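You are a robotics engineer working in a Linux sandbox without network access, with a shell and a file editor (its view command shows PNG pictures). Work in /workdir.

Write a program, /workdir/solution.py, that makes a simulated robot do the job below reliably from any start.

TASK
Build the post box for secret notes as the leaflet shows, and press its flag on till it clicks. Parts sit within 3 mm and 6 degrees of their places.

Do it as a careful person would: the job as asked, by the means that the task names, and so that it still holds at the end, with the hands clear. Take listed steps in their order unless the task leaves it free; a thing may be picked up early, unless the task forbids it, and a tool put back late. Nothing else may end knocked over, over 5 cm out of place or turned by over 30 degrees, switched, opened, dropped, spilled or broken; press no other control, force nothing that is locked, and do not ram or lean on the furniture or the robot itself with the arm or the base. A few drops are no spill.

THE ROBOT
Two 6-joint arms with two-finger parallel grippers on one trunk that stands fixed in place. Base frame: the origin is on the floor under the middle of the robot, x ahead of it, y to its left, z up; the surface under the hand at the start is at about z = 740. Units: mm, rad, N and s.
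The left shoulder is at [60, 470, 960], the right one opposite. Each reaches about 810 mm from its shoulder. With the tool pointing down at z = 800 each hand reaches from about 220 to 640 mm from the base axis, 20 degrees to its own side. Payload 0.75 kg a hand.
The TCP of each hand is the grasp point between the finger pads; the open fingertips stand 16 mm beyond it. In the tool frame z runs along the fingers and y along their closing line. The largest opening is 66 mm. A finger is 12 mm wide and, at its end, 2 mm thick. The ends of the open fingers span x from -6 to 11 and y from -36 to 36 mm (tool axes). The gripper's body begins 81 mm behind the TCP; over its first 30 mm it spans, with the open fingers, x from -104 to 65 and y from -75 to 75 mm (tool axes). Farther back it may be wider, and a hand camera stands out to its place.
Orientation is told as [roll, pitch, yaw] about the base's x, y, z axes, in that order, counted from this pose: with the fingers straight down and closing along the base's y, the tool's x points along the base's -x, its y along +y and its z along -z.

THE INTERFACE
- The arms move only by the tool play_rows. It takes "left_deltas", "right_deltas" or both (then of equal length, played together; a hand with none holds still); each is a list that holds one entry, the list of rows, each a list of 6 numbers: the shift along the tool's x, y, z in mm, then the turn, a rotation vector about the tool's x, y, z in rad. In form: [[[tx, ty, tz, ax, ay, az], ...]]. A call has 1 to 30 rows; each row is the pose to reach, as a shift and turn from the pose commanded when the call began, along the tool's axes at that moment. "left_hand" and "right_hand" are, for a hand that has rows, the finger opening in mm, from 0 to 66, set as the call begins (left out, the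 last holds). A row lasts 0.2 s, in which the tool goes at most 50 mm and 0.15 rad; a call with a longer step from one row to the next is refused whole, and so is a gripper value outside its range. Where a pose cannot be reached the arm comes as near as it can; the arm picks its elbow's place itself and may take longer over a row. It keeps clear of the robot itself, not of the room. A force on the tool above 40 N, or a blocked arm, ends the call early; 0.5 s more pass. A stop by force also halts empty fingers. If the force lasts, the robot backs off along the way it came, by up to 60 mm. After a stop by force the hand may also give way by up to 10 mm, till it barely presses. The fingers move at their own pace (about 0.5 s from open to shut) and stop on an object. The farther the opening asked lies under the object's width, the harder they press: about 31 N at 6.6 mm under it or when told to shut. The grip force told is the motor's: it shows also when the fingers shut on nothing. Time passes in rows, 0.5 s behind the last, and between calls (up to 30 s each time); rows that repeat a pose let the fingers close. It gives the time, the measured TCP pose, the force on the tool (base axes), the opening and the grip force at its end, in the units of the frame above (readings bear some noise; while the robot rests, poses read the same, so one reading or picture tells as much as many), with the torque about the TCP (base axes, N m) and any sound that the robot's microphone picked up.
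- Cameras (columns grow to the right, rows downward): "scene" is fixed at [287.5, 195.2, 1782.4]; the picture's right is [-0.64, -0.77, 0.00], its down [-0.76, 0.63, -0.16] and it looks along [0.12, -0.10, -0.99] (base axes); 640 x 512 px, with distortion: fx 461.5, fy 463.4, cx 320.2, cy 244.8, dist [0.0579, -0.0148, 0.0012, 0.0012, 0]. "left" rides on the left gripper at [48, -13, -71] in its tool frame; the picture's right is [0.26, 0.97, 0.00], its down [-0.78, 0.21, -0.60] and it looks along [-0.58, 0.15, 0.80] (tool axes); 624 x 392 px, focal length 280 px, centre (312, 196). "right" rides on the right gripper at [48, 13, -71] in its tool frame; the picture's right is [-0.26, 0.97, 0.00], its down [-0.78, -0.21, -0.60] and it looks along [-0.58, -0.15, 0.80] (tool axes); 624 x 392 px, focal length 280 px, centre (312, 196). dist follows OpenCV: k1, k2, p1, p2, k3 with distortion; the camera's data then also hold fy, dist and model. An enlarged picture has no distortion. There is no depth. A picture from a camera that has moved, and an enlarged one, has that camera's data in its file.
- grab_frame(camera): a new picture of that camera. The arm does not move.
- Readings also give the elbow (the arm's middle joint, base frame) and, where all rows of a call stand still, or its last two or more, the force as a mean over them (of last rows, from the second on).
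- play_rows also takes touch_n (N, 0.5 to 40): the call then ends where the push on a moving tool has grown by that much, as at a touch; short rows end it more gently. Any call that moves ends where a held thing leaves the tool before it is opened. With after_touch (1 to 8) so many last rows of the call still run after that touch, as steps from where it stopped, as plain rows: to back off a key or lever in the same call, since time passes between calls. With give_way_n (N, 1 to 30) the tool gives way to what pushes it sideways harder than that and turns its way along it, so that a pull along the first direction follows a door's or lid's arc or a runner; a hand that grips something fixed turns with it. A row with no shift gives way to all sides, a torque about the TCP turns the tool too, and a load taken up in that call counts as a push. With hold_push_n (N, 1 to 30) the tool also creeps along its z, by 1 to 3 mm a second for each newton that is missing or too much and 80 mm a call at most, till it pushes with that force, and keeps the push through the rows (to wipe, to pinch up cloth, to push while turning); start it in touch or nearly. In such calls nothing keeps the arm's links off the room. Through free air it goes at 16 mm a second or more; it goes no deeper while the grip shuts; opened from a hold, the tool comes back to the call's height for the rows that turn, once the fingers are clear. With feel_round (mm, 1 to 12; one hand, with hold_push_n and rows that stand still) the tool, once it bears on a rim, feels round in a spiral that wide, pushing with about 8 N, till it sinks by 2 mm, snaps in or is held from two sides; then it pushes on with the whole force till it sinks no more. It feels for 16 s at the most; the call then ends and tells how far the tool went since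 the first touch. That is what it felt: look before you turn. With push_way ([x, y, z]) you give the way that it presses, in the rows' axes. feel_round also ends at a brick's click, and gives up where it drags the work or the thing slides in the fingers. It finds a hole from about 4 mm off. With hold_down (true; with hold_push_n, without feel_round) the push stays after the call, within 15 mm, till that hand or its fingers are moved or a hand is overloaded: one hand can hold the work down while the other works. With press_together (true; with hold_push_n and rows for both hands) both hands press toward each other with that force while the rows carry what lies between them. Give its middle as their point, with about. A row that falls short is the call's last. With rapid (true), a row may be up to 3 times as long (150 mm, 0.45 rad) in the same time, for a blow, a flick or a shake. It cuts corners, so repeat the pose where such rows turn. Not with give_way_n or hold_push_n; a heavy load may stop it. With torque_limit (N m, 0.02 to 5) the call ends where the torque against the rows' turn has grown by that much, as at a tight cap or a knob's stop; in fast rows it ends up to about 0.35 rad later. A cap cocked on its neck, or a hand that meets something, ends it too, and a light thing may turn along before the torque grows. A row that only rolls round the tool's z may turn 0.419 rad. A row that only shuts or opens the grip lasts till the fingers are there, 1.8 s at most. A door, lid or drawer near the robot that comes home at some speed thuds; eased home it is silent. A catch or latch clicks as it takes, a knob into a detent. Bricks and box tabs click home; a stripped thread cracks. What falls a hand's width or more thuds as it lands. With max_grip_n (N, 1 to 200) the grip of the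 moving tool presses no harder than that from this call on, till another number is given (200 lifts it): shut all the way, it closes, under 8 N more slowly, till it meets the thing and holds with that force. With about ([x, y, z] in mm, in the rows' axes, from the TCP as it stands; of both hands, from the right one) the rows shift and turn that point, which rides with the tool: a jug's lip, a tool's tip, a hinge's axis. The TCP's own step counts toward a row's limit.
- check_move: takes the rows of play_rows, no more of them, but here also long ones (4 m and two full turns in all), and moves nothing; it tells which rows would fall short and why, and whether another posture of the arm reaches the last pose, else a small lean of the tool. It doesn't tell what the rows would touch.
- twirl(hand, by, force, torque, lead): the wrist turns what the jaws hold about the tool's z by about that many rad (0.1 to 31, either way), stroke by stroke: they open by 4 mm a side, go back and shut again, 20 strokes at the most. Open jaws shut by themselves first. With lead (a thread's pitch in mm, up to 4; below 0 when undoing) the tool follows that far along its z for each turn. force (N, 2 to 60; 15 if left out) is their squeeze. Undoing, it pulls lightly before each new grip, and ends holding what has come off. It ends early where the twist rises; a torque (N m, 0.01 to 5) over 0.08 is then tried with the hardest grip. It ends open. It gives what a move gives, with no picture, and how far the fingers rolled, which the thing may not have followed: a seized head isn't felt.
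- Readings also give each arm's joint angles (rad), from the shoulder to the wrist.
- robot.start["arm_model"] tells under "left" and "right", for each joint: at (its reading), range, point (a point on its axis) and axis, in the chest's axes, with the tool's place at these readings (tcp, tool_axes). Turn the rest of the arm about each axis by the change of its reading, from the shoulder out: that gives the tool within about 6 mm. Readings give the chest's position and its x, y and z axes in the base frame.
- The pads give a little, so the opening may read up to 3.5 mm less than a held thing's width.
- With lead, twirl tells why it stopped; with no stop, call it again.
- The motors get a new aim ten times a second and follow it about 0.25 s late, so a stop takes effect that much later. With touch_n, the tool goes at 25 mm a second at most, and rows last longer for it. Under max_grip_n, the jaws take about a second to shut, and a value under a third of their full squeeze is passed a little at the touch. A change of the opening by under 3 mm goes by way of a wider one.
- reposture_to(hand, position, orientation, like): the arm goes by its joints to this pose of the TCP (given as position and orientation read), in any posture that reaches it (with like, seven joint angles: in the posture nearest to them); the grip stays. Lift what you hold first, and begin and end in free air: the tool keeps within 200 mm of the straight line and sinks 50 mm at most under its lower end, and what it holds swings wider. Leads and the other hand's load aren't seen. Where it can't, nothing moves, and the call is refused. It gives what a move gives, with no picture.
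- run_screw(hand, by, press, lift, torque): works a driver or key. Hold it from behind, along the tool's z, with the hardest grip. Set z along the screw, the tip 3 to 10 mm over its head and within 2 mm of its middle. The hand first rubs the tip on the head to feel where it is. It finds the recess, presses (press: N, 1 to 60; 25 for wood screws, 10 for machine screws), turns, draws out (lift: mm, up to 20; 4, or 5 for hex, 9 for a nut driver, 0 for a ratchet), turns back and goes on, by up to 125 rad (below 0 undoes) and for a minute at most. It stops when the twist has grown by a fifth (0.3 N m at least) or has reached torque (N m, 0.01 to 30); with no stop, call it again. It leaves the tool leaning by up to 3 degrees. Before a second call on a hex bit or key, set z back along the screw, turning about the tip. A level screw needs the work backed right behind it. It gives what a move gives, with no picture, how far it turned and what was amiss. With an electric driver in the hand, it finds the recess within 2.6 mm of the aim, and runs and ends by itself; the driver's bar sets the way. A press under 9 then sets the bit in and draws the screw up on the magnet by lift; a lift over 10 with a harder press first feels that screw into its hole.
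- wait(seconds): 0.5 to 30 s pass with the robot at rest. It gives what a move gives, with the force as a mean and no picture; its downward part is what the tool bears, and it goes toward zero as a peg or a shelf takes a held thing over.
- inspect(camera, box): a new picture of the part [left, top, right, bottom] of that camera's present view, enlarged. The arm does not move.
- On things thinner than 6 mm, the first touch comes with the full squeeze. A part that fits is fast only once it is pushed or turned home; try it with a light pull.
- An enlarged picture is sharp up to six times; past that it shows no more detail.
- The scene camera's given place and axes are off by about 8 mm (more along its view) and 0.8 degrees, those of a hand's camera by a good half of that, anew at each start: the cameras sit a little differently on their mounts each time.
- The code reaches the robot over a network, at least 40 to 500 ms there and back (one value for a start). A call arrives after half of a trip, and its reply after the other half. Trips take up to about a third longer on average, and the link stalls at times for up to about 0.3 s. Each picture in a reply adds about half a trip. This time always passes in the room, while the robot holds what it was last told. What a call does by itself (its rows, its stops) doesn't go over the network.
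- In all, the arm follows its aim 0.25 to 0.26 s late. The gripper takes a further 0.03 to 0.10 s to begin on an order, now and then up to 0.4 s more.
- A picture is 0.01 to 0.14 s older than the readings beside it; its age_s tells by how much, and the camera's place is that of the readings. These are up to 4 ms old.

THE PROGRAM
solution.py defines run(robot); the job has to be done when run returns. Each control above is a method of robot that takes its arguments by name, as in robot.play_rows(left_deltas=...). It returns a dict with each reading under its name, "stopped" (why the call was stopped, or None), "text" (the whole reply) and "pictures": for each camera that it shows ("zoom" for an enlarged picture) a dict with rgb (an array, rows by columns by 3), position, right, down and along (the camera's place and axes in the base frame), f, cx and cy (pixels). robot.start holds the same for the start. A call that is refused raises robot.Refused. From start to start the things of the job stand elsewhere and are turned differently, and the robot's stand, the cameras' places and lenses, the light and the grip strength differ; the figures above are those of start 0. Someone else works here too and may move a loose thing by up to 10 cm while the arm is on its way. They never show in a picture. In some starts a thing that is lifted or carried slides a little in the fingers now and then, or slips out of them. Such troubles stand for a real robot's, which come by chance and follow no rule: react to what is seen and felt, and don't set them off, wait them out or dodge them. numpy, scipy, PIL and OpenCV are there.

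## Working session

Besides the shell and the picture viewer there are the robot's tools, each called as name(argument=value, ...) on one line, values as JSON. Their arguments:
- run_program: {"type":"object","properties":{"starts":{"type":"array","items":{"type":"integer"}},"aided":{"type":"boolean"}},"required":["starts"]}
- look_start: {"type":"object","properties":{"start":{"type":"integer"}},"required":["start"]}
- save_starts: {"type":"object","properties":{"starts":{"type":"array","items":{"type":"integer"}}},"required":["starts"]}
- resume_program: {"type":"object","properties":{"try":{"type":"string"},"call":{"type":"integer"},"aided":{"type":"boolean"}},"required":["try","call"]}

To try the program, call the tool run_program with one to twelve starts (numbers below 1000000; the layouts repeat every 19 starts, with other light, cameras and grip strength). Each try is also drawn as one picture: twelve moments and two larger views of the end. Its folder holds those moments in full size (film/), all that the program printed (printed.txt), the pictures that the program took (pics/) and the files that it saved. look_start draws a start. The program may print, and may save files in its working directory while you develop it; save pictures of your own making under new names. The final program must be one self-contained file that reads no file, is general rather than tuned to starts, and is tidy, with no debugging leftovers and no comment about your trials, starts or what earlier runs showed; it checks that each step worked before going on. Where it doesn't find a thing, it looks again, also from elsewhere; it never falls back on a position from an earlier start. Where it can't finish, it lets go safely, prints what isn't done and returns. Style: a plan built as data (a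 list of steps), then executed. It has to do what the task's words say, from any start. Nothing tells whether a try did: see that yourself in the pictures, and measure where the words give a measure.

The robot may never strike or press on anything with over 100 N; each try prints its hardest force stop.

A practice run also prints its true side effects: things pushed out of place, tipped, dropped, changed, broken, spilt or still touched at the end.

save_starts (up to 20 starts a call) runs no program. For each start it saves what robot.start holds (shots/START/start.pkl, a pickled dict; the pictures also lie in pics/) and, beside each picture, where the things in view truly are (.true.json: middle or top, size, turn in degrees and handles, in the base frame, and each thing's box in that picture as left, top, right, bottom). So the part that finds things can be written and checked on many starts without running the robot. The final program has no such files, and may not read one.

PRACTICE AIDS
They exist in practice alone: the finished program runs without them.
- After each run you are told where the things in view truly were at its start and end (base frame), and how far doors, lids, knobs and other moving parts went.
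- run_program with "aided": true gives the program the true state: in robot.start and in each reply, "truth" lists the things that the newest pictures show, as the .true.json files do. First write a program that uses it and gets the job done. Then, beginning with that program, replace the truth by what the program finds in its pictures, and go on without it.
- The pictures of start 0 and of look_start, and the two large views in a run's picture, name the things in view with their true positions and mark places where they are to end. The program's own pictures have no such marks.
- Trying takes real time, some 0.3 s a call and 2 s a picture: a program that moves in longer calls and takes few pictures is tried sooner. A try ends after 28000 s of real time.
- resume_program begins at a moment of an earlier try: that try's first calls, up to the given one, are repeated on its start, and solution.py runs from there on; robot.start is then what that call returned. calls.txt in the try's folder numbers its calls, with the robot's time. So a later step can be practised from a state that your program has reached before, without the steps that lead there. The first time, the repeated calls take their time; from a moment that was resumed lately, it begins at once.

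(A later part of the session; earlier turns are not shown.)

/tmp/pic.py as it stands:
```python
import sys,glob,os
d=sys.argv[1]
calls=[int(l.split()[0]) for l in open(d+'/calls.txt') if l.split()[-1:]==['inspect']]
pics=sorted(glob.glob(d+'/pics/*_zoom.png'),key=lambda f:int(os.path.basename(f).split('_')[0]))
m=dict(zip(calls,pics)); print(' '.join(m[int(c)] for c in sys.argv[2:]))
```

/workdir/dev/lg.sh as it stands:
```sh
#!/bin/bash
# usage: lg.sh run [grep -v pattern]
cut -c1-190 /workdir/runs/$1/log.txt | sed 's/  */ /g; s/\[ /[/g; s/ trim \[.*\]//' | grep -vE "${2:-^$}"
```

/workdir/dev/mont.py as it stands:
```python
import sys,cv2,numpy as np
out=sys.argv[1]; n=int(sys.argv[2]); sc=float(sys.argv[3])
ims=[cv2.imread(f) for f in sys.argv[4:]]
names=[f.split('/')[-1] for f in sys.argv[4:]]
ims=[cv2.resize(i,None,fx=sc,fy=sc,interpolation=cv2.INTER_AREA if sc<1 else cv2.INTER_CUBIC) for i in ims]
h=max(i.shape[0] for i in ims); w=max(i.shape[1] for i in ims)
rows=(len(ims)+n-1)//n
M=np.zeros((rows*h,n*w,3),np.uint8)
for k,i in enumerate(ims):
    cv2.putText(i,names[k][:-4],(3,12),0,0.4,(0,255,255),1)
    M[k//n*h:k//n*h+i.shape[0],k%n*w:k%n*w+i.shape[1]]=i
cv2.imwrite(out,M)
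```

```bash
cd /workdir; cat dev/src/40_arm.py dev/src/90_run.py; ls runs/043_start167 | head -30
```

```text
# ---------------------------------------------------------------- the arms

UPPER_ARM, ELBOW_BEND, FOREARM, HAND = 305.85, 0.196, 300.0, 199.75
REACH = 596.0  # how far the wrist may go from the shoulder
OPEN = 66


class Arm(Eye):
    """One arm. Its frames are true ones: the readings corrected by the calibration."""

    def __init__(self, robot, name):
        super().__init__(robot, name)
        start, model = robot.start, robot.start["arm_model"][name]
        self.side = 1 if name == "left" else -1
        self.signs = np.array([-self.side, 1, 1, -self.side, 1, -self.side])
        self.shoulder = np.add(model["point"][1], start["chest position"])
        self.limits = np.delete(np.array(model["range"]), 2, 0) + (0.08, -0.08)
        self.offsets = np.zeros(6)
        self.read(start)
        self.mount = self.given_mount = inv(self.tool) @ self.mount
        self.sag = np.array([0, 22, 11, 0, 0, 0]) / 1000  # how far each joint rests from its command
        self.play_of = np.array([5, 14, 9, 2.5, 2, 4]) / 1000  # and how far friction holds it back
        self.partner, self.command, self.clicked = None, None, False
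        self.opening, self.load, self.grip, self.grasp = OPEN, None, None, None
        self.seen_mount = self.mount  # the camera's mount as the last close look showed it

    # kinematics

    def forward(self, q):
        upper, fore = q[1] + ELBOW_BEND, q[1] + q[2]
        out = UPPER_ARM * math.sin(upper) + FOREARM * math.sin(fore)
        wrist = self.shoulder + (out * math.cos(q[0]), out * math.sin(q[0]),
                                 UPPER_ARM * math.cos(upper) + FOREARM * math.cos(fore))
        rotation = spin(q[0]) @ pitch(fore) @ spin(q[3]) @ pitch(q[4]) @ spin(q[5])
        return pose(wrist + HAND * rotation[:, 2], rotation)

    def wrist(self, frame):
        """Where the wrist is from the shoulder."""
        return frame[:3, 3] - HAND * frame[:3, 2] - self.shoulder

    def inverse(self, frame):
        x, y, z = self.wrist(frame)
        out, far = math.hypot(x, y), min(math.sqrt(x * x + y * y + z * z), UPPER_ARM + FOREARM - 0.5)
        upper = math.atan2(out, z) - math.acos((UPPER_ARM ** 2 + far ** 2 - FOREARM ** 2) / (2 * UPPER_ARM * far))
        fore = math.atan2(out - UPPER_ARM * math.sin(upper), z - UPPER_ARM * math.cos(upper))
        waist = math.atan2(y, x)
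        r = (spin(waist) @ pitch(fore)).T @ frame[:3, :3]
        return np.array([waist, upper - ELBOW_BEND, fore - upper + ELBOW_BEND, math.atan2(r[1, 2], r[0, 2]),
                         math.acos(min(r[2, 2], 1)), math.atan2(r[2, 1], -r[2, 0])])

    def reaches(self, frame, margin=0.0):
        if not 230 < norm(self.wrist(frame)) < REACH - margin:
            return False
        q = self.inverse(frame) - self.offsets
        spare = np.minimum(q - self.limits[:, 0], self.limits[:, 1] - q)
        return spare.min() > margin / 100 and q[4] > 0.3 and abs(q[3]) < 1.7

    def read(self, reply):
        """Takes in a reply; the joint readings are refined by the finer position reading."""
        q = np.delete(reply[self.name + "_joint angles"], 2) * self.signs
        place = self.forward(q)[:3, 3]
        slopes = np.array([self.forward(q + step)[:3, 3] - place for step in np.eye(6) * 1e-4]).T * 1e4
        gain = slopes.T @ inv(slopes @ slopes.T + np.eye(3) * 200 ** 2 / 4)
        self.q = q + gain @ (reply[self.name + "_position"] - place)
        self.width = reply[self.name + "_gripper_width"]
        self.force = np.array(reply[self.name + "_contact_force"])

    @property
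    def tool(self):
        return self.forward(self.q + self.offsets)

    @property
    def camera(self):
        return self.tool @ self.mount

    # motion

    def took(self, reply):
        """Takes in a reply, for both arms."""
        self.clicked |= bool(re.search("heard.*(snap|click)", reply["text"]))
        lost = None
        for arm in (self, self.partner):
            arm.read(reply)
            if reply["stopped"] or "out of reach" in reply["text"]:
                arm.command = None
            if arm.load:
                arm.load.frame = arm.tool @ arm.grip
                if arm.width < 0.35 * arm.grasp.width:
                    lost, arm.load.seen, arm.load = arm.load, False, None
        if lost:
            raise Trouble(f"the {lost.kind} slipped out of the fingers")

    def anchor(self):
        """Makes the commanded pose known, if it isn't, hardly moving the arm."""
        if self.command is not None:
            return
        self.aim, self.ways, self.trim = self.q, np.zeros(6), np.zeros(6)
        command = self.forward(self.q - self.sag)
        self.took(self.robot.reposture_to(
            hand=self.name, position=command[:3, 3].tolist(), like=np.insert(self.q * self.signs, 2, 0).tolist(),
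            orientation=Rotation.from_matrix(command[:3, :3] @ DOWNWARD).as_euler("xyz").tolist()))
        self.command = command

    def commands(self, frames):
        """The poses to command so that the joints, which trail behind by their friction, run through the frames."""
        result, last = [], self.command
        for frame in frames:
            goal = self.inverse(frame) - self.offsets
            self.ways = np.clip(self.ways + (goal - self.aim) / 0.004, -1, 1)
            self.aim = goal
            command = self.forward(goal - self.sag + self.ways * self.play_of + self.trim)
            result += line(last, command, 44)
            last = command
        return result

    def play(self, commands, opening=None):
        """Plays commanded poses."""
        options = {}
        if opening is not None:
            self.opening = options[self.name + "_hand"] = opening
        while commands:
            self.anchor()
            commands = line(self.command, commands[0], 44) + commands[1:]
            rows, commands = [inv(self.command) @ command for command in commands[:30]], commands[30:]
            options[self.name + "_deltas"] = [[[*map(float, row[:3, 3]), *map(float, rotvec(row[:3, :3]))]
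                                               for row in rows]]
            reply = self.robot.play_rows(**options)
            self.command = self.command @ rows[-1]
            self.took(reply)
            if reply["stopped"]:
                raise Trouble(reply["stopped"])

    def follow(self, frames, free=True, opening=None):
        """Runs through true frames. In free air it learns how far the joints trail."""
        self.anchor()
        if free:
            self.aim, self.ways, self.trim = self.q, np.zeros(6), np.zeros(6)
        before = self.q
        self.play(self.commands(frames), opening)
        if free:
            error = np.clip(self.q - self.aim, -0.015, 0.015)
            self.sag = self.sag + error * np.where(np.abs(self.q - before) > 0.1, 0.5, 0.25)
            self.play_of = np.clip(self.play_of - 0.15 * error * self.ways, 0, 0.025)

    def move(self, frame, step=25.0, opening=None):
        self.follow(line(self.tool, frame, step), opening=opening)

    def settle(self, frame, tolerance, tip=(0, 0, 0), tries=2):
        """Corrects till a point on the tool is within tolerance (mm along x, y, z) of where the frame puts it."""
        for _ in range(tries):
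            if (np.abs(apply(self.tool, tip) - apply(frame, tip)) < tolerance).all():
                break
            self.follow([frame])

    def plumb(self, rise, step):
        """Goes on straight up or down from the last aim, keeping the trim."""
        aim = self.forward(self.aim + self.offsets)
        self.follow(line(aim, shifted(aim, UP * rise), step), free=False)

    def sink(self, frame, tip, step=0.35):
        """Goes down to the frame slowly, and so evenly. The wrist, whose joints stick least, is trimmed
        so that a point on the tool comes over, and turns like, its place in that frame."""
        tip, q = pose(tip), self.q + self.offsets
        slopes = np.array([difference(self.forward(q + step) @ tip, self.tool @ tip) for step in np.eye(6)[3:] * 1e-4])
        error = difference(frame @ tip, self.tool @ tip)
        change = np.linalg.solve(slopes.T[[0, 1, 5]] * 1e4, error[[0, 1, 5]])
        self.trim[3:] = np.clip(self.trim[3:] + change * (0.7, 0.5, 0.7), -0.035, 0.035)
        self.plumb(min(error[2], -0.7), step)

    def fingers(self, opening):
        self.anchor()
        self.play([self.command] * 4, opening)

    # seeing

    def viewpoint(self, target, distance, azimuth, elevation, above=0.26):
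        """The tool frame at which the camera sees the target over the fingertips, looking toward azimuth."""
        axes = spin(azimuth) @ pitch(elevation + above) @ np.array([[0, 0, 1.0], [-1, 0, 0], [0, -1, 0]])
        eye = target - distance * (spin(azimuth) @ pitch(elevation))[:, 0]
        return pose(eye, axes) @ inv(self.mount)

    def body(self, frame=None):
        return Body("hand", self.tool if frame is None else frame, hand_shape(round(self.width)))

    # travel

    def lowest(self, frame):
        points = apply(frame, hand_shape(self.opening).points)
        if self.load:
            points = np.vstack([points, apply(frame @ self.grip, self.load.shape.corners)])
        return points[:, 2].min()

    def raised(self, frame, floor):
        """The frame lifted till hand and load clear the floor, and drawn in till the arm reaches it."""
        frame = shifted(frame, UP * max(floor - self.lowest(frame), 0))
        wrist = self.wrist(frame)
        out, most = norm(wrist[:2]), math.sqrt(max((REACH - 4) ** 2 - wrist[2] ** 2, 1))
        return shifted(frame, wrist * (1, 1, 0) * (np.clip(out, min(220, most), most) / out - 1))

    def route(self, goal, floor):
        """Up over the floor, across, and down to the goal; slowly with a load."""
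        start, end, pace = self.raised(self.tool, floor), self.raised(goal, floor), 0.3 if self.load else 1.0
        q_start, q_end = self.inverse(start), self.inverse(end)
        count = int(max(norm(end[:3, 3] - start[:3, 3]) / 35, np.abs(q_end - q_start)[3:].max() / 0.11) / pace) + 1
        across = []
        for share in np.arange(1, count + 1) / count:
            frame = self.forward(q_start + share * (q_end - q_start))
            wrist = self.wrist(start) + share * (self.wrist(end) - self.wrist(start))
            across.append(self.raised(shifted(frame, wrist - self.wrist(frame)), floor))
        return line(self.tool, start, 25 * pace) + across + line(end, goal, 20 * pace)


class Sighting:
    """Where a hand's camera stood in one picture of a thing that rests on the table."""

    def __init__(self, arm, body, fit, view):
        self.arm, self.body, self.q = arm, body, arm.q.copy()
        self.assumed, self.camera = body.frame, view.camera.frame
        columns = fit.columns(view.camera)
        slack = np.diag([0.6, 0.6, 0.6, 0.003, 0.003, 0.003]) ** 2
        self.weight = np.linalg.cholesky(inv(4 * fit.covariance[columns, columns] + slack)).T


def calibrate(arms, sightings):
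    """Finds the joints' offsets, the cameras' mounts and the sighted things' places. Gives each sighting's misfit."""
    bodies = list(dict.fromkeys(sighting.body for sighting in sightings))
    first = [place_of(body.frame) for body in bodies]
    arm_spread = np.r_[0.02, 0.02, 0.02, 0.05, 0.05, 0.05, 6.0, 6.0, 6.0, 0.006, 0.006, 0.006]
    spread = np.concatenate([arm_spread] * len(arms) + [(15.0, 15.0, 0.1)] * len(bodies))

    def misfits(scaled):
        values = scaled * spread
        for arm, own in zip(arms, values[:12 * len(arms)].reshape(-1, 12)):
            arm.offsets, arm.mount = own[:6], nudged(arm.given_mount, own[6:])
        for body, place, change in zip(bodies, first, values[12 * len(arms):].reshape(-1, 3)):
            body.frame = upright(*(place + change))
        return np.array([s.weight @ difference(
            s.assumed @ inv(s.body.frame) @ s.arm.forward(s.q + s.arm.offsets) @ s.arm.mount, s.camera)
            for s in sightings])

    solution = least_squares(lambda scaled: np.r_[misfits(scaled).ravel(), scaled], np.zeros(len(spread)),
                             loss="soft_l1", f_scale=2.0, max_nfev=25)
    return norm(misfits(solution.x), axis=1)


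def clearance(frame, opening, bodies):
    """How near a hand at this frame comes to the table and the bodies."""
    hand, back = hand_shape(opening), inv(frame)
    corners = apply(frame, hand.points)
    gaps = [corners[:, 2].min() - TABLE]
    for body in bodies:
        if hand.distance(apply(back, body.middle[None]))[0] < body.shape.radius + 30:
            gaps.append(hand.distance(apply(back @ body.frame, body.shape.sparse)).min())
            gaps.append(body.shape.distance(apply(inv(body.frame), corners)).min())
    return min(gaps)


# ---------------------------------------------------------------- the plan

PLAN = [
    ("find the parts", Job.find_parts, ()),
    ("calibrate the arms on the base", Job.tune_arms, ()),
    ("stand the first post in the base", Job.build_in, ("post", 1)),
    ("stand the second post in the base", Job.build_in, ("post", 2)),
    ("stand the third post in the base", Job.build_in, ("post", 3)),
    ("stand the fourth post in the base", Job.build_in, ("post", 4)),
    ("slide the yellow wall in at the back", Job.build_in, ("yellow wall", 1)),
    ("slide the first blue wall in at a side", Job.build_in, ("blue wall", 1)),
    ("slide the second blue wall in at the other side", Job.build_in, ("blue wall", 2)),
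    ("slide the slotted wall in at the front", Job.build_in, ("red wall", 1)),
    ("put the roof on", Job.build_in, ("roof", 1)),
    ("press the flag on till it clicks", Job.build_in, ("flag", 1)),
    ("take the hands away", Job.hands_clear, ()),
]
GIVING_UP = [Job.back_off, Job.lay_down, Job.hands_clear]
ATTEMPTS = 8


def carry_out(job, troubles, title, action, arguments):
    """Does a step; after trouble it looks at the table anew and tries again. Tells whether the step got done."""
    for job.setbacks in range(ATTEMPTS):
        try:
            if job.setbacks:
                job.recover()
            action(job, *arguments)
            return True
        except troubles as trouble:
            print(f"{title}: {trouble}")
    return False


def run(robot):
    job, troubles = Job(robot), (Trouble, robot.Refused)
    for number, step in enumerate(PLAN):
        if not carry_out(job, troubles, *step):
            for action in GIVING_UP:
                with contextlib.suppress(*troubles):
                    action(job)
            print("Not done:", "; ".join(title for title, _, _ in PLAN[number:]))
            return
    print("The post box is built.")
calls.txt
film
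film.png
log.txt
pics
printed.txt
solution.py
st
v001.jpg
v002.jpg
v003.jpg
v004.jpg
v005.jpg
v006.jpg
v007.jpg
v008.jpg
v009.jpg
v010.jpg
v011.jpg
v012.jpg
v013.jpg
v014.jpg
v015.jpg
v016.jpg
v017.jpg
v018.jpg
v019.jpg
v020.jpg
v021.jpg
v022.jpg
```

```bash
cd /workdir; dev/lg.sh 043_start167 "sight" | awk '$1>=318 && $1<=347'; python dev/mont.py /tmp/m.png 2 1.0 runs/043_start167/v056.jpg runs/043_start167/v057.jpg runs/043_start167/v058.jpg; sed -n 318,350p runs/043_start167/calls.txt | cut -c1-200
```

```text
 320 850 v055 gauge part [0.76, 0.71] box [0.94, 0.92] ([0.81, 0.79, 0.78, 0.8, 0.76], 12, np.float64(0.5)) base [369.01 6.34 740.73] -168.01
 323 858 r sink [-1.5 1.12 87.8 0.49 0.16 -0.24] F [-0.5 -1.5 0.9] w 3.1
 324 861 r sink [-1.47 0.56 85.49 0.52 0.19 -0.35] F [-2.3 -4. 0.6] w 3.1
 326 861 v056 gauge part [0.76, 0.74] box [0.94, 0.9] ([0.83, 0.84, 0.82, 0.8, 0.81], 5.0, np.float64(0.5)) base [368.92 5.82 740.74] -167.84
 326 861 r ready [-1.09 -1.59 82.94 0.66 0.09 -0.21] F [-2.3 -4. 0.6] w 3.1
 327 866 r sink [-0.38 -2.46 81.45 0.53 -0.16 -0.27] F [-1.5 -3.5 0.6] w 3.1
 328 868 r sink [0.61 -0.97 78.01 0.89 -0.36 -0.09] F [0.9 1.7 0.3] w 3.1
 329 870 r sink [0.31 -0.65 76.61 0.95 -0.3 -0.06] F [1.3 1.8 1.7] w 3.1
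 330 872 r sink [0.44 -0.77 74.81 0.92 -0.35 0.05] F [0.4 2.1 1.4] w 3.1
 331 875 r sink [-1.91 1.38 69.9 1.3 0.09 0.01] F [-2.1 -2.9 0.4] w 3.1
 333 875 v057 gauge part [0.66, 0.71] box [0.95, 0.9] ([0.77, 0.72, 0.75, 0.74, 0.75], 5.0, np.float64(0.4)) base [368.64 5.92 740.9 ] -167.79
 333 875 r tried [-0.57 1.55 71.99 1.51 0.16 -0.08] F [-2.1 -2.9 0.4] w 3.1 72.9
 334 881 r sink [-2.2 -1.14 72.27 1.04 -0.6 -0.3 ] F [-0.6 -1.7 1.1] w 3.1
 335 884 r sink [5.67 -1.79 67.19 0.98 0.56 -0.28] F [-0.8 -0.7 1.4] w 3.1
 336 886 r sink [-0.98 -0.41 62.28 1.23 0.02 0.13] F [-0.6 1.2 0.9] w 3.1
 337 891 r sink [0.33 -0.19 42.96 1.18 0.03 0.55] F [0.5 0.6 2. ] w 3.1
 338 895 r sink [0.04 -0.8 22.89 0.96 -0.12 -0.16] F [-0.1 1. 2.2] w 3.1
 339 899 r sink [0.8 -0.75 6.07 0.96 -0.18 -0.14] F [1. 0.8 1.4] w 3.1
 340 901 r sink [0.56 -0.86 4.24 1.05 -0.2 -0.12] F [0.5 1.8 1.8] w 3.1
 341 904 r sink [0.48 -0.66 0.63 1.13 -0.17 -0.04] F [0.6 1.3 1.2] w 3.1
 342 906 r sink [1.17 -0.85 -0.27 1.04 -0.34 0.07] F [-2.6 -2.1 5.5] w 3.1
 346 911 v058 examine 0.86 0.46 0.42 [2.04 5.65 11.87] [3.31 -1.3 -0.99]
318 849.6 s play_rows
319 850.0 s inspect
320 850.5 s inspect
321 854.4 s play_rows
322 856.6 s play_rows
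323 858.1 s play_rows
324 860.8 s play_rows
325 861.1 s inspect
326 861.7 s inspect
327 866.1 s play_rows
328 868.2 s play_rows
329 869.7 s play_rows
330 872.0 s play_rows
331 874.9 s play_rows
332 875.2 s inspect
333 875.8 s inspect
334 881.0 s play_rows
335 883.6 s play_rows
336 886.3 s play_rows
337 890.6 s play_rows
338 894.9 s play_rows
339 898.8 s play_rows
340 901.2 s play_rows
341 903.7 s play_rows
342 906.2 s play_rows
343 908.5 s play_rows
344 911.4 s play_rows
345 911.7 s inspect
346 912.3 s inspect
347 921.3 s play_rows
348 925.6 s play_rows
349 926.0 s inspect
350 927.8 s inspect
```

View /tmp/m.png

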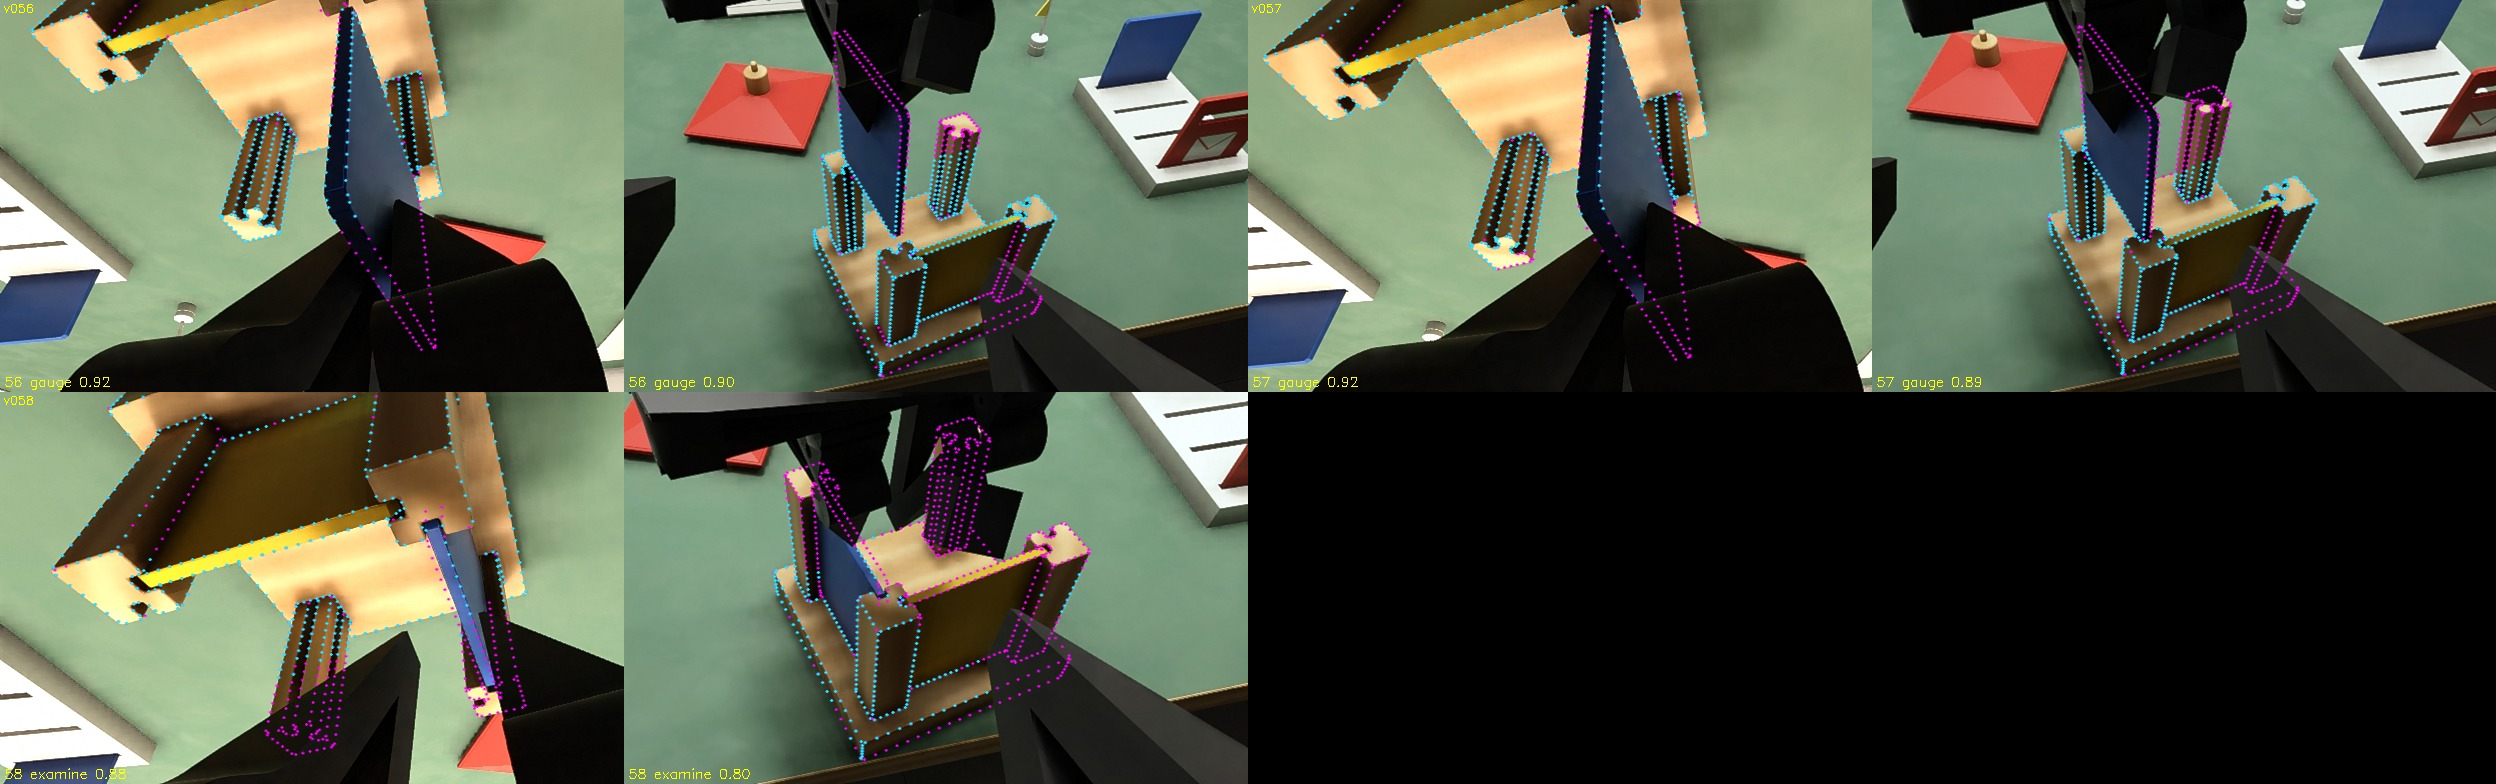

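```bash
cd /workdir; python /tmp/pic.py runs/043_start167 345 346; python dev/mont.py /tmp/m.png 2 1.5 $(python /tmp/pic.py runs/043_start167 345 346 349 350); cat dev/off.py; ls runs/043_start167/st | tr '\n' ' '
```

```text
runs/043_start167/pics/394_zoom.png runs/043_start167/pics/395_zoom.png
# offline replay: load(run, 'NNNN_gauge') -> J, args, kwargs
import sys,os,glob,pickle
sys.path.insert(0,'/workdir/dev')
src=open('/workdir/dev/sol.py').read()+open('/workdir/dev/dbg.py').read()+open('/workdir/dev/dv.py').read().replace("for _n in ('gauge'","for _n in () and ('gauge'")
exec(compile(src,'sol','exec'))
class Fake:
    def __init__(s,d,n):
        s.d,s.n,s.clock=d,n,0; s.Refused=KeyError
        calls=[int(l.split()[0]) for l in open(d+'/calls.txt') if l.split()[-1:]==['inspect']]
        pics=sorted(glob.glob(d+'/pics/*_zoom.png'),key=lambda f:int(os.path.basename(f).split('_')[0]))
        assert len(calls)==len(pics),(len(calls),len(pics))
        s.todo=[(c,p) for c,p in zip(calls,pics) if c>n]
    def inspect(s,camera,box):
        s.n,p=s.todo.pop(0)
        return {'pictures':{'zoom':loadpic(p)}}
def load(run,name):
    d=glob.glob('/workdir/runs/'+run)[0]; f=glob.glob(d+'/st/'+name+'*')[0]; rb=RB[0]=Fake(d,int(os.path.basename(f)[:4]))
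    class U(pickle.Unpickler):
        def persistent_load(s,p): return rb if p[0]=='robot' else SHAPES[p[1]] if p[0]=='shape' else np.zeros(p[1],np.uint8)
    J,a,k,NIM[0]=U(open(f,'rb')).load(); J.__dict__.setdefault('dice',np.random.default_rng(0)); J.__dict__.setdefault('setbacks',0); J.__dict__.setdefault('edge',240.0); os.makedirs('/tmp/off',exist_ok=True); os.chdir('/tmp/off')
    return J,a,k
0000_survey.pkl 0055_survey.pkl 0065_make_room.pkl 0066_spot.pkl 0084_spot.pkl 0086_spot.pkl 0096_gauge.pkl 0102_gauge.pkl 0109_gauge.pkl 0116_examine.pkl 0118_make_room.pkl 0120_spot.pkl 0135_gauge.pkl 0141_gauge.pkl 0148_gauge.pkl 0156_examine.pkl 0158_make_room.pkl 0160_spot.pkl 0175_spot.pkl 0178_spot.pkl 0194_gauge.pkl 0201_gauge.pkl 0208_gauge.pkl 0216_examine.pkl 0218_make_room.pkl 0221_spot.pkl 0235_gauge.pkl 0242_gauge.pkl 0249_gauge.pkl 0257_examine.pkl 0259_make_room.pkl 0261_spot.pkl 0276_gauge.pkl 0283_gauge.pkl 0290_gauge.pkl 0302_examine.pkl 0304_make_room.pkl 0307_spot.pkl 0318_gauge.pkl 0324_gauge.pkl 0331_gauge.pkl 0344_examine.pkl 0346_survey.pkl 0353_make_room.pkl 0353_stand_up.pkl 0355_spot.pkl 0368_gauge.pkl 0374_gauge.pkl 0381_gauge.pkl 0384_gauge.pkl 0393_gauge.pkl 0400_gauge.pkl 0407_gauge.pkl 0413_gauge.pkl 0420_gauge.pkl 0426_gauge.pkl 0436_gauge.pkl 0439_survey.pkl 0448_make_room.pkl 0448_stand_up.pkl 0450_spot.pkl 0463_spot.pkl 0469_gauge.pkl 0477_gauge.pkl 0484_gauge.pkl 0496_examine.pkl 0498_make_room.pkl 0500_spot.pkl 0512_spot.pkl 0514_spot.pkl 0527_gauge.pkl 0533_gauge.pkl 0540_gauge.pkl 0552_examine.pkl 0554_survey.pkl 0561_make_room.pkl 0561_stand_up.pkl 0562_spot.pkl 0565_survey.pkl 0571_make_room.pkl 0571_stand_up.pkl 0572_spot.pkl 0575_survey.pkl 0581_make_room.pkl 0581_stand_up.pkl 0582_spot.pkl 0585_survey.pkl 0591_make_room.pkl 0591_stand_up.pkl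 0592_spot.pkl 0595_survey.pkl 0601_make_room.pkl 0601_stand_up.pkl 0602_spot.pkl 0605_survey.pkl 0611_make_room.pkl 0611_stand_up.pkl 0612_spot.pkl 0615_survey.pkl 0621_make_room.pkl 0621_stand_up.pkl 0623_spot.pkl 
```

View /tmp/m.png

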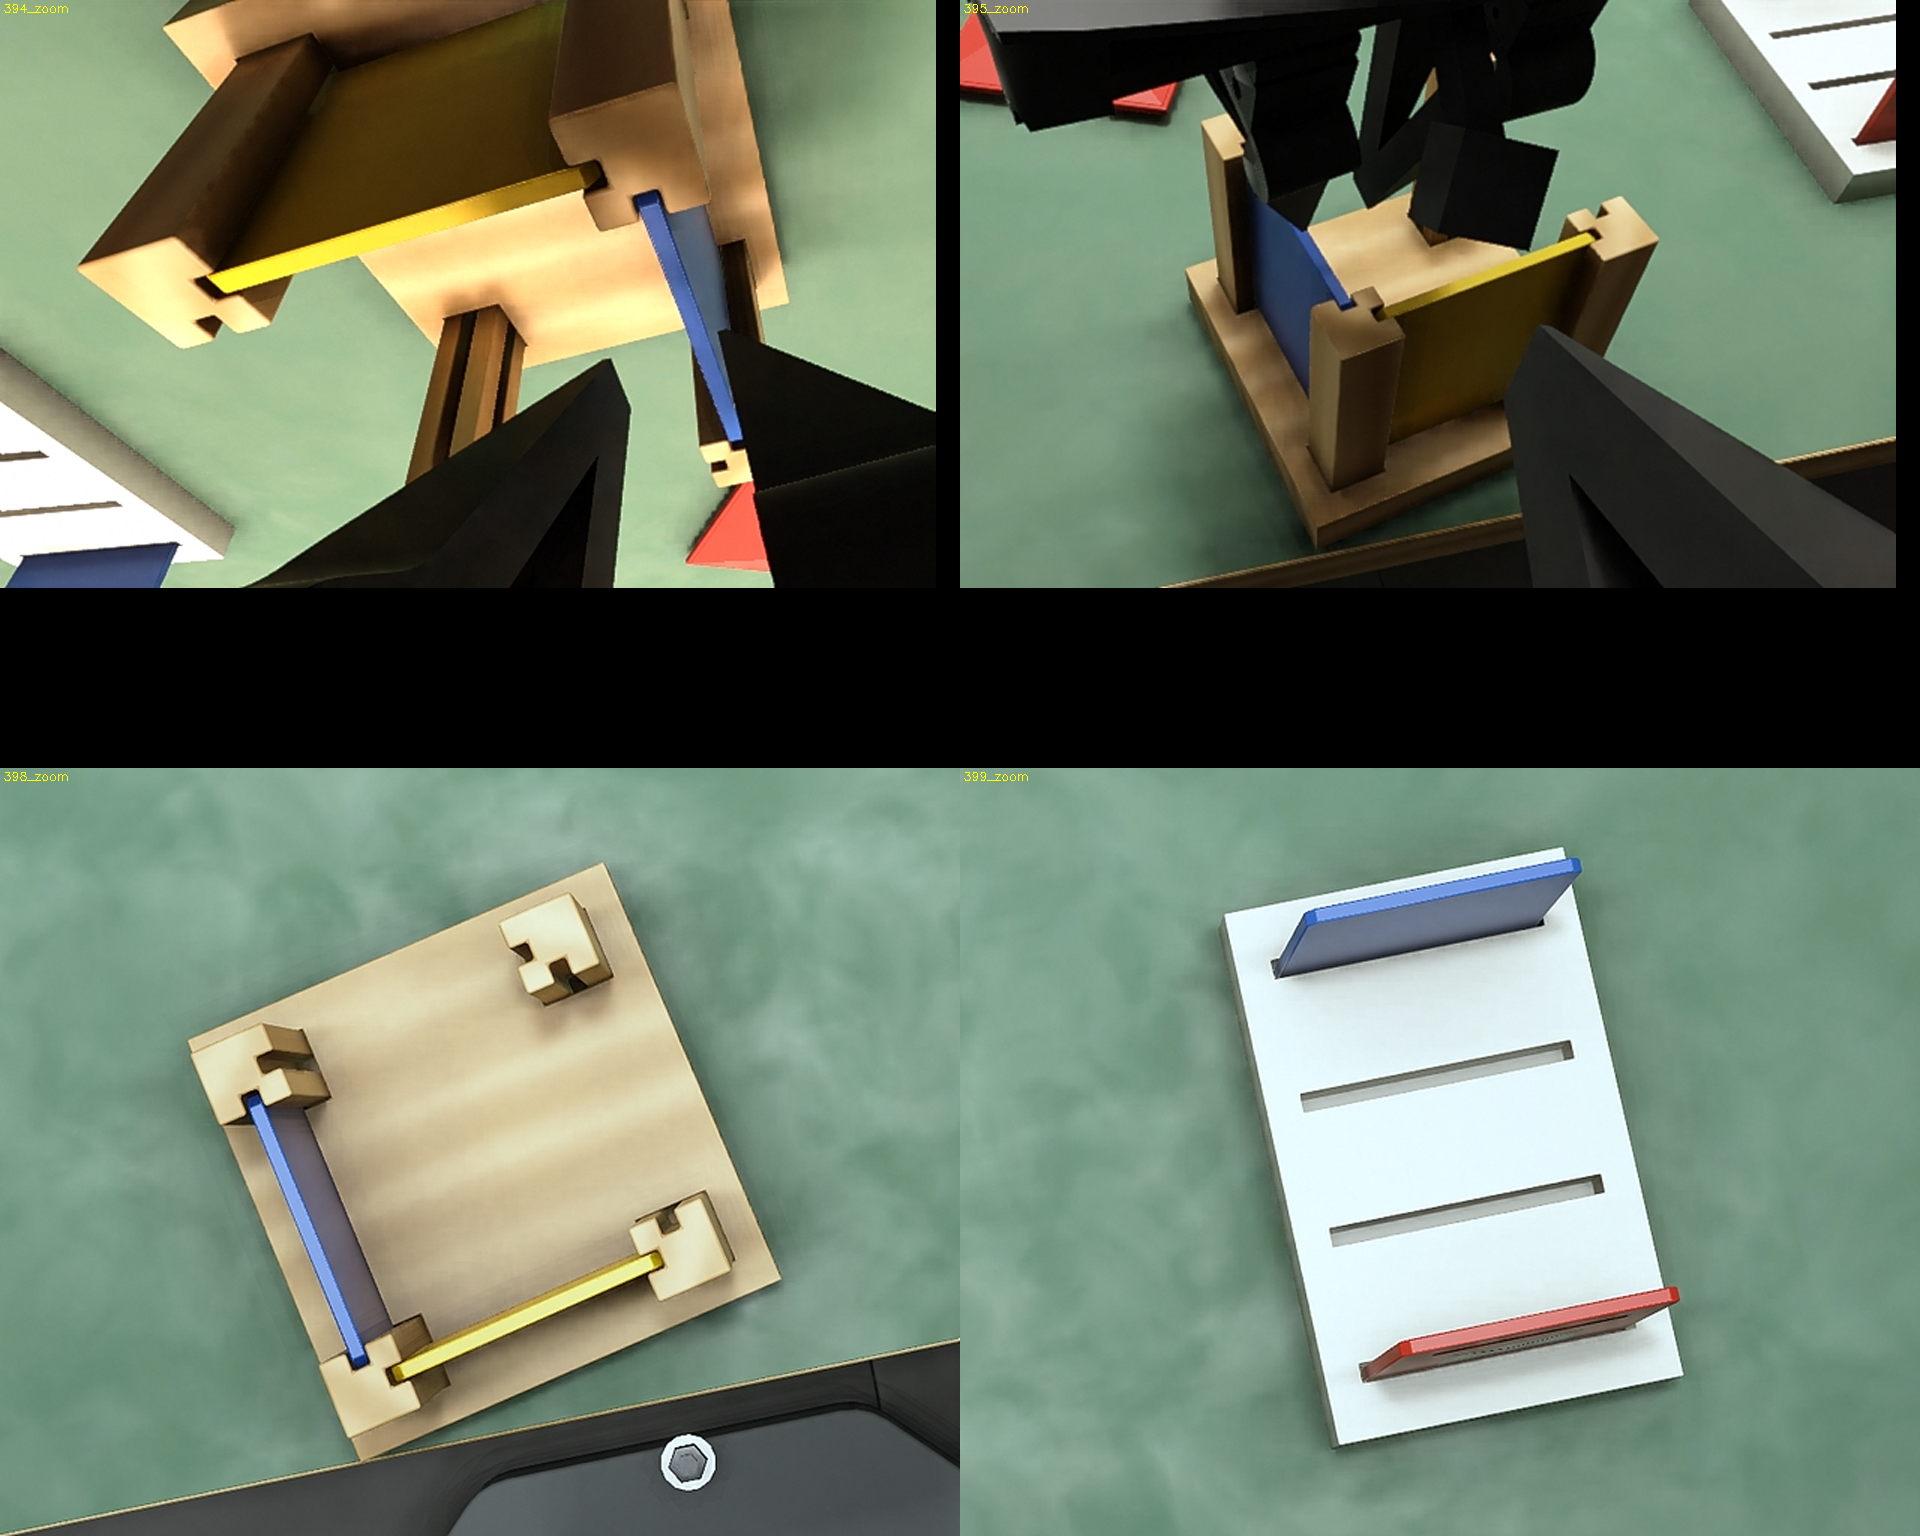

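```bash
cd /workdir; cat dev/src/30_vision.py
```

```text
# ---------------------------------------------------------------- seeing

def chroma(rgb):
    logs = np.log(rgb + 8.0)
    return logs[..., 0] - logs[..., 1], logs[..., 2] - logs[..., 1]


def colour_cast(rgb):
    """How a camera tints its pictures, judged by the green table."""
    a, b = chroma(rgb.astype(np.float32))
    table = (a < -0.07) & (b < -0.05) & (a + b < -0.2) & (rgb[..., 1] > 60)
    if table.mean() < 0.03:
        return np.array([0.01, -0.06])
    return np.array([np.median(a[table]) + 0.22, np.median(b[table]) + 0.15])


class View:
    """A picture without distortion, and the camera that took it."""

    def __init__(self, picture, camera, cast):
        self.camera, self.f = camera, picture["f"]
        self.centre = np.array([picture["cx"], picture["cy"]]) - 0.5
        self.rgb = picture["rgb"].astype(np.float32)
        self.size = np.array(self.rgb.shape[1::-1])
        smooth = cv2.GaussianBlur(self.rgb, (0, 0), 0.8)
        a, b = chroma(smooth)
        a, b, light = a - cast[0], b - cast[1], smooth.max(2)
        hue, strength = np.degrees(np.arctan2(-b, a)), np.hypot(a, b)
        robot = (light < 24) | ((light < 62) & (strength < 0.27))
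        glare = smooth[..., :2].min(2) > 243
        wood = ((hue > 28) & (hue < 108) & (strength > 0.14) & ~robot) | glare
        red = (np.abs(hue) < 28) & (strength > 0.3) & ~robot
        blue = (hue > -165) & (hue < -60) & (strength > 0.15) & ~robot
        yellow = (hue > 66) & (hue < 112) & (strength > 0.42) & ~robot
        green = ((hue > 112) | (hue < -165)) & (strength > 0.12) & ~robot
        white = (strength < 0.2) & (light > 62)
        self.yellowness = np.clip((-b - np.abs(a - 0.2) / 2 - 0.25) / 0.4, 0, 1)
        self.masks = np.array([wood, red, blue, yellow, white, green, ~(red | blue | green), red | blue | yellow])
        thick = cv2.morphologyEx(robot.astype(np.uint8), cv2.MORPH_OPEN, np.ones((5, 5), np.uint8))
        self.robot = cv2.dilate(thick, np.ones((7, 7), np.uint8)) > 0
        self.covered = np.array([self.robot & (colour != DULL) for colour in range(len(self.masks))])
        self.edge_maps = {}

    def project(self, points):
        local = apply(inv(self.camera.frame), points)
        return local[..., :2] / np.maximum(local[..., 2:], 1.0) * self.f + self.centre

    def ray(self, pixels):
        flat = (np.asarray(pixels, float) - self.centre) / self.f
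        return unit(np.concatenate([flat, np.ones_like(flat[..., :1])], -1)) @ self.camera.frame[:3, :3].T

    def at_height(self, pixels, z):
        ray = self.ray(pixels)
        return self.camera.position + ray * (z - self.camera.position[2]) / np.minimum(ray[..., 2:], -1e-3)

    def scale(self, point):
        """Pixels to the millimetre at a point."""
        return self.f / max(apply(inv(self.camera.frame), point)[2], 1.0)

    def inside(self, pixels, margin=3):
        return ((pixels > margin) & (pixels < self.size - 1 - margin)).all(-1)

    def index(self, pixels):
        whole = np.clip(np.round(pixels), 0, self.size - 1).astype(int)
        return whole[..., 1], whole[..., 0]

    def sample(self, pixels):
        pixels = pixels.astype(np.float32)
        return cv2.remap(self.rgb, pixels[..., 0], pixels[..., 1], cv2.INTER_LINEAR, borderMode=cv2.BORDER_REPLICATE)

    def edge_map(self, colour, step):
        """For eight directions, how much each spot of the picture shrunk by step
        looks like an edge beside this colour."""
        if (colour, step) not in self.edge_maps:
            def shrink(image):
                return cv2.resize(image.astype(np.float32), None, fx=1 / step, fy=1 / step,
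                                  interpolation=cv2.INTER_AREA)
            logs = cv2.GaussianBlur(np.log(shrink(self.rgb) + 25), (0, 0), 1.1)
            gx, gy = cv2.Sobel(logs, -1, 1, 0) / 8, cv2.Sobel(logs, -1, 0, 1) / 8
            near = cv2.dilate(shrink(self.masks[colour]), np.ones((3, 3), np.uint8))
            unknown = shrink(self.covered[colour]) > 0.5
            maps = []
            for angle in np.arange(8) * np.pi / 8:
                c, s = np.cos(angle), np.sin(angle)
                across, along = norm(gx * c + gy * s, axis=2), norm(gy * c - gx * s, axis=2)
                maps.append(np.where(unknown, 0.3, near * (0.15 + 0.85 * np.clip((across - along) / 0.07, 0, 1))))
            self.edge_maps[colour, step] = np.array(maps, np.float32)
        return self.edge_maps[colour, step]


class Contour:
    """The edge points of a body that should show in a view."""

    def __init__(self, view, body, others=(), frame=None):
        frame = body.frame if frame is None else frame
        shape, eye = body.shape, view.camera.position
        points, shows, silhouette, away = shape.outline(apply(inv(frame), eye))
        world = apply(frame, points)
        for other in others:
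            if other is not body and shows.any():
                shows[shows] = ~other.hides(world[shows], eye, 0.3)
        pixels = view.project(world)
        along = view.project(apply(frame, points + 0.1 * shape.tangents)) - pixels
        shows &= norm(along, axis=1) > 0.02 * view.scale(world.mean(0))
        normals = unit(along[:, ::-1] * (1, -1))
        normals *= np.where(((view.project(apply(frame, points + 0.1 * away)) - pixels) * normals).sum(1) < 0,
                            -1, 1)[:, None]
        self.points, self.pixels, self.normals = points[shows], pixels[shows], normals[shows]
        self.silhouette, self.colours, self.edges = silhouette[shows], shape.colours[shows], shape.edge_of[shows]
        hands = [other.hides(world[shows], eye, 5) for other in others if other.kind == "hand"]
        self.doubtful = np.any(hands, 0) if hands else np.ones(shows.sum(), bool)  # the robot may be in front
        self.directions = np.round(np.arctan2(self.normals[:, 1], self.normals[:, 0]) * 8 / np.pi).astype(int) % 8


class Match:
    """Where the picture's edges lie beside a body's contour, within reach pixels."""

    def __init__(self, view, body, others, reach, shift=(0, 0)):
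        self.view, self.body = view, body
        contour = Contour(view, body, others)
        contour.pixels = contour.pixels + shift
        dark = view.covered[(contour.colours, *view.index(contour.pixels))]
        free = view.inside(contour.pixels) & ~(dark & contour.doubtful)
        pixels, normals = contour.pixels[free], contour.normals[free]
        offsets, found = self.search(pixels, normals, contour.colours[free], contour.silhouette[free],
                                     contour.doubtful[free], reach)
        self.expected, self.all = int((found | ~dark[free]).sum()), len(dark)
        self.points, self.normals = contour.points[free][found], normals[found]
        self.targets = (pixels + offsets[:, None] * normals)[found]
        self.offsets, self.edges = offsets[found], contour.edges[free][found]
        self.scale = view.scale(body.middle)

    def search(self, pixels, normals, colours, silhouette, doubtful, reach):
        view, rows = self.view, np.arange(len(pixels))
        if not len(pixels):
            return np.zeros(0), np.zeros(0, bool)
        steps = np.arange(-np.ceil(reach) - 4, np.ceil(reach) + 4.1, 0.5)
        line = pixels[:, None] + steps[None, :, None] * normals[:, None]
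        along = (normals[:, ::-1] * (1, -1))[:, None]
        profile = sum(view.sample(line + k * along) for k in (-1.5, -0.5, 0.5, 1.5)) / 4
        slope = 2 * norm(gaussian_filter1d(profile, 1.6, axis=1, order=1), axis=2)
        contrast = slope / (gaussian_filter1d(profile.mean(2), 2.5, axis=1) + 25)
        spots = colours[:, None], *view.index(line)
        own = view.masks[spots]
        inner = np.roll(own, 3, 1) | np.roll(own, 5, 1)
        outer = np.roll(own, -3, 1) | np.roll(own, -5, 1)
        peak = (slope >= np.roll(slope, 1, 1)) & (slope > np.roll(slope, -1, 1)) & (np.abs(steps) <= reach)
        peak &= (inner | (outer & ~silhouette[:, None])) & (contrast > 0.022)
        peak &= ~(view.covered[spots] & doubtful[:, None])
        merit = peak * np.minimum(contrast, 0.25) ** 0.7 * np.exp(-(steps / reach) ** 2)
        best = np.clip(merit.argmax(1), 1, len(steps) - 2)
        a, b, c = slope[rows, best - 1], slope[rows, best], slope[rows, best + 1]
        fraction = np.clip(0.5 * (a - c) / np.minimum(a - 2 * b + c, -1e-9), -0.5, 0.5)
        return steps[best] + 0.5 * fraction, merit[rows, best] > 0

    @property
    def agreeing(self):
        return int((np.abs(self.offsets) < 0.7 + 0.15 * self.scale).sum())


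class Prior:
    """What is known of a body's pose beforehand: in the base frame, or on an anchor body.
    The spreads of shift and turn hold at a pivot, a frame on the body, and along its axes."""

    def __init__(self, body, shift, twist, anchor=None, frame=None, pivot=np.eye(4)):
        self.body, self.anchor, self.pivot = body, anchor, pivot
        self.frame = body.frame if frame is None else frame
        self.spread = np.r_[np.ones(3) * shift, np.ones(3) * twist]


class Fit:
    """Moves the bodies and cameras that have priors till the bodies' edges lie on the pictures' edges.
    Groups of bodies are first sought, each as a whole, up to search mm from their places."""

    def __init__(self, views, bodies, priors, others=(), reaches=(6, 4, 3, 2, 2), groups=(), search=0.0):
        self.free = list(dict.fromkeys(prior.body for prior in priors))
        others = list(dict.fromkeys([*bodies, *others]))
        if search:
            self.matches = []
            for view, group in itertools.product(views, groups):
                contours = [Contour(view, body, others) for body in group]
                shift, merit = slide(view, contours, search * view.scale(group[0].middle))
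                if merit > 0.08:
                    self.matches += [Match(view, body, others, 6, shift) for body in group]
            for softness in (500, 60, 20):
                self.step(priors, softness)
        for reach in reaches:
            self.matches = [Match(view, body, others, reach) for view in views for body in bodies]
            for _ in range(2):
                self.step(priors, reach)
        self.matches = [Match(view, body, others, 3) for view in views for body in bodies]

    def columns(self, body):
        start = 6 * self.free.index(body)
        return slice(start, start + 6)

    def uncertainty(self, body):
        return np.sqrt(self.covariance.diagonal()[self.columns(body)])

    def step(self, priors, reach):
        size = 6 * len(self.free)
        blocks, errors = [], []
        for match in self.matches:
            view, body = match.view, match.body
            world = apply(body.frame, match.points)
            local = apply(inv(view.camera.frame), world)
            error = ((view.project(world) - match.targets) * match.normals).sum(1)
            slope = np.c_[match.normals, -(match.normals * local[:, :2]).sum(1) / local[:, 2]]
            slope = (slope * view.f / local[:, 2:]) @ view.camera.frame[:3, :3].T
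            block = np.zeros((len(error), size))
            for mover, sign in ((body, 1), (view.camera, -1)):
                if mover in self.free:
                    block[:, self.columns(mover)] = sign * np.c_[slope, np.cross(world - mover.position, slope)]
            noise = 0.5 + 0.15 * match.scale
            weight = 1 / noise / np.sqrt(1 + (error / max(0.3 * reach, 0.4 * noise)) ** 2) ** 1.5
            blocks.append(block * weight[:, None])
            errors.append(error * weight)
        for prior in priors:
            wanted = (prior.anchor.frame @ prior.frame if prior.anchor else prior.frame) @ prior.pivot
            weight = np.kron(np.eye(2), wanted[:3, :3].T) / prior.spread[:, None]
            block = np.zeros((6, size))
            for mover, sign in ((prior.body, 1), (prior.anchor, -1)):
                if mover in self.free:
                    carry = np.eye(6)
                    carry[:3, 3:] = -skew(wanted[:3, 3] - mover.position)
                    block[:, self.columns(mover)] = sign * weight @ carry
            blocks.append(block)
            errors.append(weight @ difference(prior.body.frame @ prior.pivot, wanted))
        system = np.vstack(blocks)
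        self.covariance = inv(system.T @ system)
        change = -self.covariance @ system.T @ np.concatenate(errors)
        for body in self.free:
            body.frame = nudged(body.frame, change[self.columns(body)])

    def support(self, bodies=None, view=None):
        """The share of the expected edge points that the pictures bear out."""
        chosen = [m for m in self.matches if (bodies is None or m.body in bodies) and view in (None, m.view)]
        return sum(m.agreeing for m in chosen) / (sum(m.expected for m in chosen) + 8)

    @property
    def evidence(self):
        """Like the support, but edges in the dark or beyond the picture are only partly excused."""
        expected, everything = sum(m.expected for m in self.matches), sum(m.all for m in self.matches)
        return sum(m.agreeing for m in self.matches) / (max(expected, 0.8 * everything) + 8)


def slide(view, contours, reach):
    """The shift in pixels, up to reach, that lays contours best on the picture's edges, and its merit."""
    step = int(np.clip(round(reach / 22), 1, 4))
    span = int(reach / step) + 1
    total, count = np.zeros((2 * span + 1, 2 * span + 1), np.float32), 0
    for contour in contours:
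        spots = np.round((contour.pixels + 0.5) / step - 0.5).astype(int)
        for (x, y), direction, colour in zip(spots, contour.directions, contour.colours):
            layer = view.edge_map(colour, step)[direction]
            left, top = max(x - span, 0), max(y - span, 0)
            right, bottom = min(x + span + 1, layer.shape[1]), min(y + span + 1, layer.shape[0])
            if left < right and top < bottom:
                total[top - y + span:bottom - y + span, left - x + span:right - x + span] += \
                    layer[top:bottom, left:right] - 0.3
                count += 1
    offsets = np.arange(-span, span + 1)
    total = total / max(count, 20) - 0.04 * (offsets[:, None] ** 2 + offsets ** 2) / span ** 2
    y, x = np.unravel_index(total.argmax(), total.shape)
    return np.array([offsets[x], offsets[y]]) * step, float(total[y, x])


def edge_merits(view, body, others, frames):
    """How well a body's contour would lie on a picture's edges at each of many frames near its own."""
    contour, step = Contour(view, body, others), int(np.clip(round(0.7 * view.scale(body.middle)), 1, 4))
    pixels = view.project(contour.points @ frames[:, :3, :3].transpose(0, 2, 1) + frames[:, None, :3, 3])
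    total, inside = np.zeros(len(frames)), view.inside(pixels)
    rows, columns = view.index((pixels + 0.5) / step - 0.5)
    for i, (colour, direction) in enumerate(zip(contour.colours, contour.directions)):
        layer = view.edge_map(colour, step)[direction]
        total += inside[:, i] * (layer[np.minimum(rows[:, i], layer.shape[0] - 1),
                                       np.minimum(columns[:, i], layer.shape[1] - 1)] - 0.3)
    return total / max(len(contour.points), 20)


def aim_camera(view, bodies, others, reach, rolls=(0.0,), ranges=(0.0,)):
    """Turns the view's camera so that the bodies fall on their pictures, up to reach mm away."""
    camera, first = view.camera, view.camera.frame
    middle = np.mean([body.middle for body in bodies], 0)
    sight, best = middle - camera.position, None
    for roll, farther in itertools.product(rolls, ranges):
        camera.frame = nudged(first, np.r_[-sight * farther, unit(sight) * roll])
        shift, merit = slide(view, [Contour(view, body, others) for body in bodies], reach * view.scale(middle))
        if best is None or merit > best[0]:
            seen = view.ray(view.project(middle) + shift)
            best = merit, nudged(camera.frame, np.r_[0, 0, 0, np.cross(seen, unit(middle - camera.position))])
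    camera.frame = best[1]


def picture_frame(picture):
    axes = np.array([picture["right"], picture["down"], picture["along"]]).T
    return pose(picture["position"], Rotation.from_matrix(axes).as_matrix())


class Eye:
    """A camera. Its mount is its frame on what carries it."""

    def __init__(self, robot, name):
        self.robot, self.name, self.given = robot, name, robot.start["pictures"][name]
        self.mount, self.cast = picture_frame(self.given), colour_cast(self.given["rgb"])

    @property
    def camera(self):
        return self.mount

    def picture(self, points, margin):
        """A view of the points, enlarged till a margin in mm is left round them."""
        local = apply(inv(self.camera), points)
        depth, f = np.maximum(local[:, 2:], 20.0), self.given["f"]
        flat, size = local[:, :2] / depth, np.array(self.given["rgb"].shape[1::-1])
        bulge = 1 + self.given.get("dist", [0])[0] * np.minimum((flat ** 2).sum(1, keepdims=True), 1)
        pixels, border = flat * bulge * f + (self.given["cx"], self.given["cy"]), margin * f / depth
        low, high = np.clip((pixels - border).min(0), 0, size), np.clip((pixels + border).max(0), 0, size)
        span = size * np.clip(((high - low) / size).max(), 1 / 6, 0.99)
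        corner = np.clip((low + high - span) / 2, 0, size - span)
        reply = self.robot.inspect(camera=self.name, box=[int(round(v)) for v in (*corner, *(corner + span))])
        return View(reply["pictures"]["zoom"], Body("camera", self.camera), self.cast)
```

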